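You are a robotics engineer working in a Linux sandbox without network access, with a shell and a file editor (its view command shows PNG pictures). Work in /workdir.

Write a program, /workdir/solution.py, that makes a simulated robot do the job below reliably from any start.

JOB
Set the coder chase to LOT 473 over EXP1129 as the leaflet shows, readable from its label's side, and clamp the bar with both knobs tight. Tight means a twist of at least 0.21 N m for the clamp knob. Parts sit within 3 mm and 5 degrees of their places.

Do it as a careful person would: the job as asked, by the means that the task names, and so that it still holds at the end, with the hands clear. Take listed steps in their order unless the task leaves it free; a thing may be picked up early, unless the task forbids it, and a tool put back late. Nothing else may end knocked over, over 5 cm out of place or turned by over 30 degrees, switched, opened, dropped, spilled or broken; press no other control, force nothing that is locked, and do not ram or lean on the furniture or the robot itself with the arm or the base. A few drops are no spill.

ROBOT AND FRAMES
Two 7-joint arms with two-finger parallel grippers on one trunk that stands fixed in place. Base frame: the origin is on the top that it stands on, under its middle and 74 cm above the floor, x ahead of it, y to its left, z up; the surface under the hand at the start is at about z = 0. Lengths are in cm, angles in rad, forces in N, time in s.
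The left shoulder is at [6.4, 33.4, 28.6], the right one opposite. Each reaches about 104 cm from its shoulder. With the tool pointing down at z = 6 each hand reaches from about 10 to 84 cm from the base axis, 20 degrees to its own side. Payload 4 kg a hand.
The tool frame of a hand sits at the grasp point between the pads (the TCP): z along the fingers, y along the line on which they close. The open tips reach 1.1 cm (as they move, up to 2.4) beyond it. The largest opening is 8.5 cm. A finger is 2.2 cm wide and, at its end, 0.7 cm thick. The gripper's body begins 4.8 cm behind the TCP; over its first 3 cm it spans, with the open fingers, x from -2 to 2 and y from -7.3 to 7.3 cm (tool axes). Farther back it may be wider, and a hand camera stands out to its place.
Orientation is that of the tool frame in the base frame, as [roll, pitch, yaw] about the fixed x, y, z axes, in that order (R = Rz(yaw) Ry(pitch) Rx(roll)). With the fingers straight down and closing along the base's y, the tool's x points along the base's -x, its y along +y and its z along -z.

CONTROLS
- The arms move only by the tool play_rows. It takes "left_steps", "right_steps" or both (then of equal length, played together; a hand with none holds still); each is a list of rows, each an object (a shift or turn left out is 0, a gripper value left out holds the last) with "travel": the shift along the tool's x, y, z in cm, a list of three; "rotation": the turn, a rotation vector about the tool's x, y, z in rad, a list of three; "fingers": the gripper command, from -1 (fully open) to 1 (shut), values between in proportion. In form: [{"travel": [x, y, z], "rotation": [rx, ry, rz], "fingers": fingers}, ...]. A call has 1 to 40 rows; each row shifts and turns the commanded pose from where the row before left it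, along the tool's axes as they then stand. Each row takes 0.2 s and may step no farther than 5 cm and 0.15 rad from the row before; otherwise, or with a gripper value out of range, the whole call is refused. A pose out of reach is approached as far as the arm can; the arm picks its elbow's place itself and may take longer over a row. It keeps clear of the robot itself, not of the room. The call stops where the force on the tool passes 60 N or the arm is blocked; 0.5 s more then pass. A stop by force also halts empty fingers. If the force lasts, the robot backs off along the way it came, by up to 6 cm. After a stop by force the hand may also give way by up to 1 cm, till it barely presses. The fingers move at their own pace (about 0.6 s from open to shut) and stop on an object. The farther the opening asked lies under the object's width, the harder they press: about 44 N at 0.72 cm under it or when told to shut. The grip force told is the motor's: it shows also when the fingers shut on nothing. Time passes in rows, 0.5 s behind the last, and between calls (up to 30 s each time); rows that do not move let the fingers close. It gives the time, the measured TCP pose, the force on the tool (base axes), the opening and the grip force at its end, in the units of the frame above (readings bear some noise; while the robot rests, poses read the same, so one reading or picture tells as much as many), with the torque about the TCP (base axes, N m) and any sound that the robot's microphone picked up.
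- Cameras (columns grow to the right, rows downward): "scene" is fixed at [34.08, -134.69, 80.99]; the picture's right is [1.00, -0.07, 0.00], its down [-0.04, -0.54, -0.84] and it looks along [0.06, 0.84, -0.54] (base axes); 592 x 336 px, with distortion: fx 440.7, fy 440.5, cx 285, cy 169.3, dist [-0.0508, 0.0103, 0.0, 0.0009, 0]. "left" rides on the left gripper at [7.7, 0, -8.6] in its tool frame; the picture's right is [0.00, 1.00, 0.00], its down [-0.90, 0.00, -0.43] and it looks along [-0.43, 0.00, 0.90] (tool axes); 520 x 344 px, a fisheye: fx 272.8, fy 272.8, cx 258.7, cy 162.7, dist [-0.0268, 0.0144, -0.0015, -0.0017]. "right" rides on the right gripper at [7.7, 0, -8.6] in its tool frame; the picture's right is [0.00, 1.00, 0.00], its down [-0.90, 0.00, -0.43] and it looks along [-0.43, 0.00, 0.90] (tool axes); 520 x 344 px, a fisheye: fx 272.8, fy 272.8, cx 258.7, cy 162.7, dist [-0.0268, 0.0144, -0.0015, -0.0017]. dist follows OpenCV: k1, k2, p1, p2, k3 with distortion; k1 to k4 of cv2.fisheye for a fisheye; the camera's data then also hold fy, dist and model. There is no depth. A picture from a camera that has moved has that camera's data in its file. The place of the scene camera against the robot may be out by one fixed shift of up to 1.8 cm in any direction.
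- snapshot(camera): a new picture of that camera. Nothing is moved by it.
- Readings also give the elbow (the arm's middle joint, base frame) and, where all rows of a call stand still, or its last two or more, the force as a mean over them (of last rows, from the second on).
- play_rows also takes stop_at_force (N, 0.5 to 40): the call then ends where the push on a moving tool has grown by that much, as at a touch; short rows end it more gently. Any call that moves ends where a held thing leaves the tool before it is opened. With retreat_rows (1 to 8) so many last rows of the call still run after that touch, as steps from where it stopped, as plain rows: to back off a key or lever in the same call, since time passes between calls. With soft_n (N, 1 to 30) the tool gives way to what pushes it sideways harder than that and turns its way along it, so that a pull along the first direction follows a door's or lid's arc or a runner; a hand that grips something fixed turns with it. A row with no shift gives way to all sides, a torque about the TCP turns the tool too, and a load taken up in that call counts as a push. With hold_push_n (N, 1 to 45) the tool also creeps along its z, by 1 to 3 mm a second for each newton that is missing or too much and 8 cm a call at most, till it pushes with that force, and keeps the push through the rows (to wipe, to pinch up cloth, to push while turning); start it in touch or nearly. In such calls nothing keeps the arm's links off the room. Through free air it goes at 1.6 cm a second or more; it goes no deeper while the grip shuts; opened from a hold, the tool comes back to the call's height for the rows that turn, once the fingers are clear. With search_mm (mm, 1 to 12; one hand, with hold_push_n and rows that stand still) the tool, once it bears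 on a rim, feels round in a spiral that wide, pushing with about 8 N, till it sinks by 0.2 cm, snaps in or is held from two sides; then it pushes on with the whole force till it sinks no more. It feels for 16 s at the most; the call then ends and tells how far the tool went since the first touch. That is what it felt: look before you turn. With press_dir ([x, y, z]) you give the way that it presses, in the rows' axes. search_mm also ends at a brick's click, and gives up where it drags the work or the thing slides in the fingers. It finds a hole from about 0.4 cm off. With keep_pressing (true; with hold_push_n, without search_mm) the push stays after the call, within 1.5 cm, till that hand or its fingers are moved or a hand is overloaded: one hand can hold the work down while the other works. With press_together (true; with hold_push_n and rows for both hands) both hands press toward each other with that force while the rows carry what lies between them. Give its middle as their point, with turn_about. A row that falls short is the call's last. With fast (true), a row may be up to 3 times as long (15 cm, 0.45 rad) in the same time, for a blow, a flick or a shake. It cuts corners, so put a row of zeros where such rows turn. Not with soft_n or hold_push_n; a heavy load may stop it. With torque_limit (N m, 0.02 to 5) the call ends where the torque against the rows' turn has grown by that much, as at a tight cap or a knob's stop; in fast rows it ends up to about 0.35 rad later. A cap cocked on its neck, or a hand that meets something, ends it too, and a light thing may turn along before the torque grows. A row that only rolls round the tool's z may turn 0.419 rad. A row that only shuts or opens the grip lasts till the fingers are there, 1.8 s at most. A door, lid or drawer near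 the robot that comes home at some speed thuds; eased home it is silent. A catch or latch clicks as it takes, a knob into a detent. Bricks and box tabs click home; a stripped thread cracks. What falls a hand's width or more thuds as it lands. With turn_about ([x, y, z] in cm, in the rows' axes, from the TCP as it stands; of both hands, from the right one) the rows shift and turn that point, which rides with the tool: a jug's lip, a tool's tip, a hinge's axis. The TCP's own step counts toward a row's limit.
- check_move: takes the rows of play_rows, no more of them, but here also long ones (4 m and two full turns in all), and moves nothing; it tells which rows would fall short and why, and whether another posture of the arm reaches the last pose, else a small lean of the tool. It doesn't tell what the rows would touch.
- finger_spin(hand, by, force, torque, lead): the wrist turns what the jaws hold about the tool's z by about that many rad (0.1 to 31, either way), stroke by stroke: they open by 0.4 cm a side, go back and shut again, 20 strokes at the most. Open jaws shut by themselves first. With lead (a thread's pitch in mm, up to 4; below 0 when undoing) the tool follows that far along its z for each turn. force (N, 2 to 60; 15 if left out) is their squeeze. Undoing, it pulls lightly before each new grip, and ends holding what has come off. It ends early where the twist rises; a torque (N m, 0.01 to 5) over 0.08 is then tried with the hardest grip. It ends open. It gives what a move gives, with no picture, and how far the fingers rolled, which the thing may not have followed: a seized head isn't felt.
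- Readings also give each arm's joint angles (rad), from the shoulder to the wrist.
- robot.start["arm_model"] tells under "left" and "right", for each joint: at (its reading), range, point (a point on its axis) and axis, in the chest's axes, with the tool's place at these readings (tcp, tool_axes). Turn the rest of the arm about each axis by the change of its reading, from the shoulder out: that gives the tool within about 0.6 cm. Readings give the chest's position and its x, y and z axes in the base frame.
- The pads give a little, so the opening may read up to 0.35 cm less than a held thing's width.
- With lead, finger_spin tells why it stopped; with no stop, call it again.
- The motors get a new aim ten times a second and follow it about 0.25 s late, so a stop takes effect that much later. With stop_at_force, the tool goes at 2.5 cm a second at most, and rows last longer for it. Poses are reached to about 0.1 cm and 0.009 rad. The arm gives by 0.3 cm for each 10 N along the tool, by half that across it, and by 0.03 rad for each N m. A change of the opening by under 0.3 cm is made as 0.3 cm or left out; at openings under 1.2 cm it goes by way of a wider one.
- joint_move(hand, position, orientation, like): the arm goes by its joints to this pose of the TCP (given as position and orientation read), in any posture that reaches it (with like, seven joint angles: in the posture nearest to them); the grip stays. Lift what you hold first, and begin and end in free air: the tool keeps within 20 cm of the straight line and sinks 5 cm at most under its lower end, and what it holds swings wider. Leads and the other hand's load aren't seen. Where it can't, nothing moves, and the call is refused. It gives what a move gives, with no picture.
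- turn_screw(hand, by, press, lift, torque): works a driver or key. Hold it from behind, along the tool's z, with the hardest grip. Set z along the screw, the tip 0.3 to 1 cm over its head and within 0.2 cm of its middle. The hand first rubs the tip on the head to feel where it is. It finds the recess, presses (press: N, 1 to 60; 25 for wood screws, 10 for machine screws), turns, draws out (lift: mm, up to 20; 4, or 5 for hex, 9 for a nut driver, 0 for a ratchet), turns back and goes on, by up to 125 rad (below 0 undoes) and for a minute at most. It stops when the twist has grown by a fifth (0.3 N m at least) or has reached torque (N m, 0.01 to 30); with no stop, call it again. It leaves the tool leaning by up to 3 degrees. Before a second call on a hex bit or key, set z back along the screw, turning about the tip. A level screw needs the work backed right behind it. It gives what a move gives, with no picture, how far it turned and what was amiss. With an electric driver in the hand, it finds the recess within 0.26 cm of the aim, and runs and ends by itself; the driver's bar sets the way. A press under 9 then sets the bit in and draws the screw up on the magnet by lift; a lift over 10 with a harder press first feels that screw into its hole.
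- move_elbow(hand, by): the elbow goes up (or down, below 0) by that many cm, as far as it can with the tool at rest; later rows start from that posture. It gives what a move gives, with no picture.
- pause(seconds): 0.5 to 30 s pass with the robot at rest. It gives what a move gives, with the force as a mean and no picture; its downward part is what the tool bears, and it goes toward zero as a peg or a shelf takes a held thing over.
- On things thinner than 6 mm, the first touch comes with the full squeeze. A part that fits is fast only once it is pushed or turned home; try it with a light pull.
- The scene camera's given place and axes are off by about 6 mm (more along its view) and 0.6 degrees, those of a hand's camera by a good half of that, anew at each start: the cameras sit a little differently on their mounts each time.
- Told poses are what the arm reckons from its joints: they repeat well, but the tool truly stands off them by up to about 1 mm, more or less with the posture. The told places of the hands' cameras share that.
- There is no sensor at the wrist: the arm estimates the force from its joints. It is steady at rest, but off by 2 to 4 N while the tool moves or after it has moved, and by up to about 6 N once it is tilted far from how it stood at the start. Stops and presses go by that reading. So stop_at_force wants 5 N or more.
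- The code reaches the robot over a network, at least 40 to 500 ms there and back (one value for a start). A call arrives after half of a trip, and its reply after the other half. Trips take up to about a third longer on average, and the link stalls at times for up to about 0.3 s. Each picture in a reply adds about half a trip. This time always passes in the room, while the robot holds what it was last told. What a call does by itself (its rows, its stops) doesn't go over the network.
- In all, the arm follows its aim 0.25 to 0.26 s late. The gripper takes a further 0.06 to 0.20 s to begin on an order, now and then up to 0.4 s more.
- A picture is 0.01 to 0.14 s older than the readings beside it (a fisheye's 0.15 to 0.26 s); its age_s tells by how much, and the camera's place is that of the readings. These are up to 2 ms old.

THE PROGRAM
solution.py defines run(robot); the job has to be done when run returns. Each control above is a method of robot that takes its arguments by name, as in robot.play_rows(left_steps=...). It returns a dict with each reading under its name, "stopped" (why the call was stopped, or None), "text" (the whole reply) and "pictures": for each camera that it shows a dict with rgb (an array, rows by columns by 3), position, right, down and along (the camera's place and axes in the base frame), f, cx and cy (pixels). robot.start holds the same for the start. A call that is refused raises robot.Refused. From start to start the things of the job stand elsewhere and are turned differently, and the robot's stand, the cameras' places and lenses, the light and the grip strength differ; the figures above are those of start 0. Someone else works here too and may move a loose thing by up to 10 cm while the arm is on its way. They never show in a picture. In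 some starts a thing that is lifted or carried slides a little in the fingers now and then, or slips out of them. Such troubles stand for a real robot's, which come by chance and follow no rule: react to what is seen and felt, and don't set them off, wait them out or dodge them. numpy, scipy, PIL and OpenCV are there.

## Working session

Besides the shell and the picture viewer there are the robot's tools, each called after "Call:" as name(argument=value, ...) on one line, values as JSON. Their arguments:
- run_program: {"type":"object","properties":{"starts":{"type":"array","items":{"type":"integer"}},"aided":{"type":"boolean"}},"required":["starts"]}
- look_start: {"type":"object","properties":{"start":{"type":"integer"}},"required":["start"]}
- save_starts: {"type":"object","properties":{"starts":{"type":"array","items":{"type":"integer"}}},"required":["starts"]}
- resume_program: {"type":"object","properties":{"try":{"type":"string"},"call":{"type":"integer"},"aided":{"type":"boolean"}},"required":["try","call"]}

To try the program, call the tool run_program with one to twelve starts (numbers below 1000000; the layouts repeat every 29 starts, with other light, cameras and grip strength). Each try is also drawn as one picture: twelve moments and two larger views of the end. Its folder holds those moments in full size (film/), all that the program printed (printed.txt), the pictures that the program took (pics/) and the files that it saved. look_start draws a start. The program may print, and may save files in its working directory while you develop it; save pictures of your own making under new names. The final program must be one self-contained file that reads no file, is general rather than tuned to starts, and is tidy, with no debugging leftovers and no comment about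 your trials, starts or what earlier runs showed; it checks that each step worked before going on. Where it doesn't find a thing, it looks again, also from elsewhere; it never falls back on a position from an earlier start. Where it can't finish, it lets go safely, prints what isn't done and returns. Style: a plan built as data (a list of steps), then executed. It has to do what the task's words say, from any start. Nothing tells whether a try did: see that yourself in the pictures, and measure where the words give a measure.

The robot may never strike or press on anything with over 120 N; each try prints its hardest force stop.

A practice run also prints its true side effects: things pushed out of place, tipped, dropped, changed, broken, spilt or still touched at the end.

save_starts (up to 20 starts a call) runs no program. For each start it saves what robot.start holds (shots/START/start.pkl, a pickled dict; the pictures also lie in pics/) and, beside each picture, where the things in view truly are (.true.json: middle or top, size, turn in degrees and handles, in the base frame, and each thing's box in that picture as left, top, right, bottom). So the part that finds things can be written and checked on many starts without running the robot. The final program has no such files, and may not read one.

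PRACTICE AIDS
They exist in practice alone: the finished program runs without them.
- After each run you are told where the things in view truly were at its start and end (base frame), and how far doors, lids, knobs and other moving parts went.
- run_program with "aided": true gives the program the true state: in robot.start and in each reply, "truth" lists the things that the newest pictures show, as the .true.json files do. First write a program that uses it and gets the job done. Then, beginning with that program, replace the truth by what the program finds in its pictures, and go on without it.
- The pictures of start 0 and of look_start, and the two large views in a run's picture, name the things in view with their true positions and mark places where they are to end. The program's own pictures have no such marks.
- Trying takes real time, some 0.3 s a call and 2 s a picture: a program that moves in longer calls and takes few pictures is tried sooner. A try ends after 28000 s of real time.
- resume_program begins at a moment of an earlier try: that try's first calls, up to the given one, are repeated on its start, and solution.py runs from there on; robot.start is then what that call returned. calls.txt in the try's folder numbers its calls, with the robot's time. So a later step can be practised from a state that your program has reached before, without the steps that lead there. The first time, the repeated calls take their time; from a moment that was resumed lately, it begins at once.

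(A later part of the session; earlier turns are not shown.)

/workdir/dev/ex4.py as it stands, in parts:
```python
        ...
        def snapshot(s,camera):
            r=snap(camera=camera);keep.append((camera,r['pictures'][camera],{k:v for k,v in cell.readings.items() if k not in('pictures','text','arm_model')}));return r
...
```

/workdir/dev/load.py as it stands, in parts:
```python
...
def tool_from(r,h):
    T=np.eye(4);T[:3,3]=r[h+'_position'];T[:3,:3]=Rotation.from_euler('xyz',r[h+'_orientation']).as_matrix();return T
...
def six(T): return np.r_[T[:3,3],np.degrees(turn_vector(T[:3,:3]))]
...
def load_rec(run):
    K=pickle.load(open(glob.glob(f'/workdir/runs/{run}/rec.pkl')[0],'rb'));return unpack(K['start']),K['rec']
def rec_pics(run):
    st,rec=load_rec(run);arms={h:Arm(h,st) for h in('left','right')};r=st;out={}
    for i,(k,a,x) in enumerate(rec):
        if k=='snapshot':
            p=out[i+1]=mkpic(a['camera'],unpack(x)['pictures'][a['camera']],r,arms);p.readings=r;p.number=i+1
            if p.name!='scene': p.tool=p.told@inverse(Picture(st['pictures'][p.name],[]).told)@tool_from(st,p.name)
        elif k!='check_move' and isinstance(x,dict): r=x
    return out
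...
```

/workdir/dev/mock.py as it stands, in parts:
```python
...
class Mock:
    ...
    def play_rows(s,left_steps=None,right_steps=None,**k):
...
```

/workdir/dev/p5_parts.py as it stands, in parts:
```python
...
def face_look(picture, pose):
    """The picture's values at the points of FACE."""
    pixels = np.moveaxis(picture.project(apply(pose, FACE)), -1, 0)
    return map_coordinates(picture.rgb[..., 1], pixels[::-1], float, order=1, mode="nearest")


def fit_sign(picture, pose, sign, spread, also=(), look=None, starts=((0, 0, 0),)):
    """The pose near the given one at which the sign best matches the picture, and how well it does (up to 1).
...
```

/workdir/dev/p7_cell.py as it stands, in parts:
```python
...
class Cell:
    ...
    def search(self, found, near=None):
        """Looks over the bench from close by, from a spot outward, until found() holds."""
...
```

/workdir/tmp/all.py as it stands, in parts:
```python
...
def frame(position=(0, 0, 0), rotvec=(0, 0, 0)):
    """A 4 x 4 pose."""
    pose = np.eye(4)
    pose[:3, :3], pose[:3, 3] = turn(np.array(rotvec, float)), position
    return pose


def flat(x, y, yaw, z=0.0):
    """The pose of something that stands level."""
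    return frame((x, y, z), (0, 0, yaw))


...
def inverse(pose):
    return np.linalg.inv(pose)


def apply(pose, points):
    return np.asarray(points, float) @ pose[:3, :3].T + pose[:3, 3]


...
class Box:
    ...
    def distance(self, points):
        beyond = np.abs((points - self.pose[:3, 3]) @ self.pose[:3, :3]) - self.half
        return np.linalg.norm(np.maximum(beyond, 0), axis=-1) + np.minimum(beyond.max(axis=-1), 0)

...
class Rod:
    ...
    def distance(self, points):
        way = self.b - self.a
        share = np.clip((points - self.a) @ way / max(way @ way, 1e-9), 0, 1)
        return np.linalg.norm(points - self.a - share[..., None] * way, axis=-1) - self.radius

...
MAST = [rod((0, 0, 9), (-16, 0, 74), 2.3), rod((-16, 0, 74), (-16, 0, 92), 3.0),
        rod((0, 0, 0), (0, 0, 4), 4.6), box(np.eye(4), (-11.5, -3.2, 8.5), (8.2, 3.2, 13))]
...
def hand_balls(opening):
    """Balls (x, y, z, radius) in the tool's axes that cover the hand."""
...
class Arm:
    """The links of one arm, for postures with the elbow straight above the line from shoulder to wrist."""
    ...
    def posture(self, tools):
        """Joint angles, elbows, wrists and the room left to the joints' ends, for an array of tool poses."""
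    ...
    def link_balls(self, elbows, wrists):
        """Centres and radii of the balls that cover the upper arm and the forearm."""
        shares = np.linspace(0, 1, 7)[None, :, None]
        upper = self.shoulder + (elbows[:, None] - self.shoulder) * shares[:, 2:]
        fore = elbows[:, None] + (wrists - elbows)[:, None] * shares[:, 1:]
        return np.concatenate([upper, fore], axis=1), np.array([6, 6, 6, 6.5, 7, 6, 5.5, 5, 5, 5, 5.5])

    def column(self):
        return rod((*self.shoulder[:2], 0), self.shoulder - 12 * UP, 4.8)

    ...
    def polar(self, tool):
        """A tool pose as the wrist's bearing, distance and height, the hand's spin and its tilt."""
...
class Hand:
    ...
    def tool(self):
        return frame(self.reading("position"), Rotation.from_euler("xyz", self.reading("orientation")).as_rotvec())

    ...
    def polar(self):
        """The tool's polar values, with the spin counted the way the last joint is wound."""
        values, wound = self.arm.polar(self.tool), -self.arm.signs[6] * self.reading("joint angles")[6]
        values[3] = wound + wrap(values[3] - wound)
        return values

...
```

```bash
cd /workdir; head -11 runs/014_start20/printed.txt | cut -c1-260
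```

```text
back 356.4 yaw -2.515 [28.5, -19.25, 8.58] F [1.4, 1.0, 0.8] M [-0.34, 0.06, 0.07] w 4.43 0.0 J3 0.84  
shut 358.1 yaw -2.515 [28.51, -19.24, 8.58] F [1.3, 0.9, 1.4] M [-0.33, 0.03, 0.07] w 2.95 40.5 J3 0.84  
turn 359.9 yaw -1.248 [28.57, -19.31, 8.55] F [2.1, -3.6, 0.5] M [-0.28, -0.08, 0.08] w 2.95 40.8 J3 0.55  
open 361.8 yaw -2.510 [28.52, -19.27, 8.56] F [0.8, -1.0, 0.9] M [-0.07, -0.02, -0.03] w 4.07 0.1 J3 1.27  
shut 363.0 yaw -2.508 [28.51, -19.23, 8.65] F [0.2, -0.6, 0.7] M [0.03, 0.05, -0.03] w 2.95 40.4 J3 1.27  
turn 364.4 yaw -1.965 [28.54, -19.25, 8.64] F [1.3, 0.2, 0.2] M [-0.12, 0.18, 0.02] w 2.95 40.7 J3 1.18 stopped in row 4 (left hand): the torque grew by the amount asked; the commanded pose is now the measured one 
rest 365.6 yaw -1.967 [28.54, -19.25, 8.64] F [1.2, -0.5, 0.3] M [-0.11, 0.13, 0.03] w 2.95 41.1 J3 1.18  
step 366.8 yaw -1.935 [28.55, -19.25, 8.64] F [0.9, -1.0, 0.9] M [-0.11, 0.14, 0.15] w 2.95 41.0 J3 1.18  
step 367.9 yaw -1.894 [28.55, -19.26, 8.64] F [0.8, 0.8, 0.4] M [-0.45, 0.05, 0.23] w 2.95 40.6 J3 1.17  
step 369.1 yaw -1.854 [28.55, -19.26, 8.64] F [1.4, -0.6, -0.1] M [-0.28, -0.04, 0.25] w 2.95 40.6 J3 1.16  
step 370.3 yaw -1.815 [28.55, -19.26, 8.63] F [0.6, -1.5, 0.2] M [0.01, 0.05, 0.11] w 2.95 40.7 J3 1.17  
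```

```bash
cd /workdir; cat > solution.py <<'E'
import numpy as np
def run(robot):
    y0=robot.start['left_orientation'][2]
    def knob():
        t=robot.snapshot(camera='scene')['truth'];t=t['things'] if isinstance(t,dict) else t
        return [(x['yaw'],x['centre'][2]) for x in t if 'knob' in x['name'] and x['centre'][2]>4]
    def play(n,rows,k=True,**a):
        r=robot.play_rows(left_steps=rows,**a)
        print(n,'%.0f'%np.degrees((y0-r['left_orientation'][2]+np.pi)%(2*np.pi)-np.pi),'M',r['left_moment'][2],'w',r['left_gripper_width'],(r['stopped'] or '')[:17],r.get('sound',''),knob() if k else '');return r
    R=lambda a:{'rotation':[0,0,a]}
    play('back',[R(-.21)]*9)
    play('shut',[{'fingers':1}])
    play('turn',[R(.21)]*5)
    play('open',[{'fingers':0.05}]+[R(-.21)]*5)
    play('shut',[{'fingers':1}])
    for i in range(26):
        r=play('step',[R(.06),{}])
        if r['left_moment'][2]>.9: break
    play('open',[{'fingers':0.05}])
E
```

```text
(no output)
```

Call:
resume_program(try="013_start20", call=126, aided=true)

```text
start 20: the program ran to its end; ended at 393 s after 64 calls; force stops 0; side effects: none; picture: runs/015_start20/film.png
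truly, at the start (base frame, cm): coder chase middle [35.7, -26.5, 3.4], turned -45.0 degrees; letter l type block middle [64.1, -39.1, 1.9], turned 148.0 degrees; letter o type block middle [40.3, -2.8, 1.9], turned 43.0 degrees; letter t type block middle [29.4, -39.8, 1.9], turned 175.0 degrees; four type block middle [40.3, -9.8, 1.9], turned 68.0 degrees; seven type block middle [59.5, -36.0, 1.9], turned -161.0 degrees; three type block middle [21.0, 4.4, 1.9], turned 58.0 degrees; letter e type block middle [38.7, -61.5, 1.9], turned -15.0 degrees; letter x type block middle [24.8, -30.4, 1.9], turned 73.0 degrees; letter p type block middle [63.6, -50.8, 1.9], turned 96.0 degrees; one type block middle [29.6, 1.1, 1.9], turned -28.0 degrees; one type block middle [51.8, -25.4, 1.9], turned 65.0 degrees; two type block middle [17.2, -20.7, 1.9], turned -109.0 degrees; nine type block middle [64.3, -27.0, 1.9], turned -56.0 degrees; clamp bar middle [37.8, -16.0, 0.5], turned 135.0 degrees; clamp knob middle [33.4, -3.4, 1.0], turned -85.0 degrees
truly, at the end (base frame, cm): coder chase middle [35.7, -26.5, 3.4], turned -45.0 degrees; letter l type block middle [64.1, -39.1, 1.9], turned 148.0 degrees; letter o type block middle [40.3, -2.8, 1.9], turned 43.0 degrees; letter t type block middle [29.4, -39.8, 1.9], turned 175.0 degrees; four type block middle [40.3, -9.8, 1.9], turned 68.0 degrees; seven type block middle [59.5, -36.0, 1.9], turned -161.0 degrees; three type block middle [21.0, 4.4, 1.9], turned 58.0 degrees; letter e type block middle [38.7, -61.5, 1.9], turned -15.0 degrees; letter x type block middle [24.8, -30.4, 1.9], turned 73.0 degrees; letter p type block middle [63.6, -50.8, 1.9], turned 96.0 degrees; one type block middle [29.6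, 1.1, 1.9], turned -28.0 degrees; one type block middle [51.8, -25.4, 1.9], turned 65.0 degrees; two type block middle [17.2, -20.7, 1.9], turned -109.0 degrees; nine type block middle [64.3, -27.0, 1.9], turned -56.0 degrees; clamp bar middle [35.7, -26.5, 4.7], turned 135.0 degrees; clamp knob middle [28.5, -19.3, 6.1], turned -131.0 degrees
back -108 M 0.01 w 4.43   [(-6.0, 6.2)]
shut -108 M 0.04 w 2.95   [(-6.0, 6.2)]
turn -48 M 0.03 w 2.95   [(-66.0, 6.2)]
open -108 M -0.08 w 4.07   [(-66.0, 6.2)]
shut -108 M -0.06 w 3.1   [(-66.0, 6.2)]
step -105 M -0.07 w 3.1   [(-70.0, 6.2)]
step -101 M -0.1 w 3.1   [(-73.0, 6.2)]
step -98 M -0.18 w 3.1   [(-76.0, 6.2)]
step -95 M -0.24 w 3.1   [(-80.0, 6.2)]
step -91 M -0.08 w 3.1   [(-83.0, 6.2)]
step -88 M -0.01 w 3.1   [(-87.0, 6.2)]
step -84 M 0.01 w 3.1   [(-90.0, 6.2)]
step -81 M 0.06 w 3.1   [(-94.0, 6.2)]
step -77 M 0.07 w 3.1   [(-97.0, 6.2)]
step -74 M 0.04 w 3.1   [(-101.0, 6.2)]
step -71 M 0.1 w 3.1   [(-104.0, 6.1)]
step -67 M 0.04 w 3.1   [(-107.0, 6.1)]
step -63 M 0.04 w 3.1   [(-111.0, 6.1)]
step -61 M 0.13 w 3.1   [(-114.0, 6.1)]
step -57 M 0.24 w 3.1   [(-118.0, 6.1)]
step -54 M 0.25 w 3.1   [(-121.0, 6.1)]
step -51 M 0.06 w 3.1   [(-124.0, 6.1)]
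step -47 M 0.28 w 3.1   [(-127.0, 6.1)]
step -44 M 0.43 w 3.1   [(-129.0, 6.1)]
step -40 M 0.25 w 3.1   [(-130.0, 6.1)]
step -36 M 0.26 w 3.1   [(-130.0, 6.1)]
step -33 M 0.32 w 3.1   [(-130.0, 6.1)]
step -29 M 0.2 w 3.1   [(-131.0, 6.1)]
step -26 M 0.02 w 3.02   [(-131.0, 6.1)]
step -22 M 0.01 w 2.99   [(-131.0, 6.1)]
step -19 M 0.29 w 2.95   [(-131.0, 6.1)]
open -19 M -0.11 w 4.07   [(-131.0, 6.1)]
```

```bash
cd /workdir; cat > tmp/a.py <<'E'
exec(open('/workdir/dev/load.py').read())
import re
for run in ['013_start20','009_start24','009_start21']:
    st,rec=load_rec(run);arms={h:Arm(h,st) for h in('left','right')};r=st;n=0
    for i,(k,a,x) in enumerate(rec):
        if k=='check_move' and 'fall short' in x['text']:
            h=list(a)[0].split('_')[0];T=tool_from(r,h);rows=a[h+'_steps']
            m=re.search(r'row (\d+): ([^;]*); short by ([\d.]+) cm and ([\d.]+)',x['text'])
            if not m: print(x['text'][:200]);continue
            for row in rows[:int(m[1])]: T=T@frame(row.get('travel',(0,0,0)),row.get('rotation',(0,0,0)))
            q,e,w,room=arms[h].posture(T[None]);b=hand_balls(8.5);c=apply(T,b[:,:3]);lk,lr=arms[h].link_balls(e,w)
            n+=1
            if n%(1 if run[2]=='3' else 5)==0: print(run[:3],i+1,h[0],m[1],'/',len(rows),m[2][-22:],m[3],m[4],'tcp',T[:3,3].round(),'pol',arms[h].polar(T).round(1),'q',q[0].round(1),'col %.1f'%(arms[h].column().distance(c)-b[:,3]).min(),'mast',[round(float(min((s.distance(c)-b[:,3]).min(),(s.distance(lk[0])-lr).min())),1) for s in MAST])
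        elif k not in('check_move','snapshot') and isinstance(x,dict): r=x
print(arms['left'].limits,arms['left'].shoulder,arms['left'].upper,arms['left'].fore,arms['left'].hand)
E
python3 tmp/a.py
```

```text
013 35 r 11 / 12  meet the robot's body 1.9 0.07 tcp [ 13. -33.  24.] pol [ 0.   7.3 26.3  0.4  0.  -0. ] q [ 0.  -0.6 -0.   2.4 -0.   1.3  0.4] col 4.1 mast [24.7, 25.4, 31.3, 26.9]
013 36 r 9 / 11  meet the robot's body 0.7 0.017 tcp [ 14. -33.  25.] pol [-0.   8.4 27.3  0.  -0.  -0. ] q [-0.  -0.5 -0.   2.4  0.   1.3  0. ] col 6.6 mast [22.7, 23.3, 32.8, 28.1]
013 37 r 11 / 13  meet the robot's body 2.0 0.087 tcp [ 14. -33.  25.] pol [ 0.   8.1 27.2  0.7 -0.  -0. ] q [ 0.  -0.6 -0.   2.4  0.   1.3  0.7] col 4.2 mast [24.9, 25.4, 31.9, 27.6]
013 38 r 13 / 14  meet the robot's body 1.5 0.052 tcp [  9. -24.  24.] pol [ 1.2  9.3 26.3 -0.8 -0.  -0. ] q [ 1.2 -0.5 -0.   2.4  0.   1.2 -0.8] col 3.7 mast [18.2, 31.3, 23.7, 19.0]
013 39 r 11 / 13  meet the robot's body 0.7 0.017 tcp [ 12. -24.  27.] pol [ 1.  11.4 29.  -1.1 -0.  -0. ] q [ 1.  -0.5 -0.   2.3  0.   1.3 -1.1] col 6.7 mast [21.3, 31.9, 26.4, 20.4]Traceback (most recent call last):
  File "/workdir/tmp/a.py", line 4, in <module>
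    st,rec=load_rec(run);arms={h:Arm(h,st) for h in('left','right')};r=st;n=0
           ~~~~~~~~^^^^^
  File "<string>", line 41, in load_rec
IndexError: list index out of range
```

```bash
cd /workdir; cat > tmp/a.py <<'E'
exec(open('/workdir/dev/load.py').read())
P=rec_pics('013_start20')
M={'left':frame([0.094,-0.077,-0.529],np.radians([-0.09,0.118,-0.324])),'right':frame([-0.085,0.138,0.49],np.radians([0.121,-0.047,0.394]))}
for p in P.values():
    if p.name in M: p.pose=p.told@M[p.name]
for ks,pose in(((107,111,114,117,119),flat(33.312,-3.44,-math.pi/2,1.9)),((158,162,166,169,171),flat(35.246,-47.062,0,1.9))):
    p=P[ks[0]];look=face_look(p,pose);held=inverse(p.tool)@pose
    for k in ks[1:]:
        p=P[k];e=p.tool@held
        q,m=fit_sign(p,e,'',(.1,.02,.5,.005,.08,.005),look=look,starts=[(0,0,z) for z in np.arange(-1.2,.4,.15)])
        print(k,six(inverse(e)@q),round(m,3),round(fit_sign(p,e,'',np.zeros(6),look=look)[1],3))
ks=[83,90,93,99,107,117,119,133]
T=[cv2.resize((255*(P[k].rgb[:300,110:410,::-1]/255)**.8).astype(np.uint8),None,fx=1.3,fy=1.3,interpolation=cv2.INTER_CUBIC) for k in ks]
cv2.imwrite('tmp/v.png',np.vstack([np.hstack(T[:4]),np.hstack(T[4:])]))
E
python3 tmp/a.py
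```

```text
111 [ 0.01 -0.    0.01 -0.55 -0.24  0.03] 0.954 0.952
114 [ 0.03 -0.01  0.04 -1.01 -0.58  1.24] 0.936 0.927
117 [ 0.03 -0.01  0.04 -0.76 -0.62  0.57] 0.824 0.815
119 [ 0.05 -0.    0.08 -0.47 -2.25 -0.17] 0.937 0.92
162 [ 0.04  0.    0.05  0.52 -0.53 -0.17] 0.951 0.947
166 [ 0.03  0.    0.04  0.58 -0.69 -0.18] 0.909 0.906
169 [ 0.03  0.    0.03  0.57  0.   -0.02] 0.914 0.909
171 [ 0.03  0.    0.04  0.82  0.02 -0.41] 0.907 0.901
```

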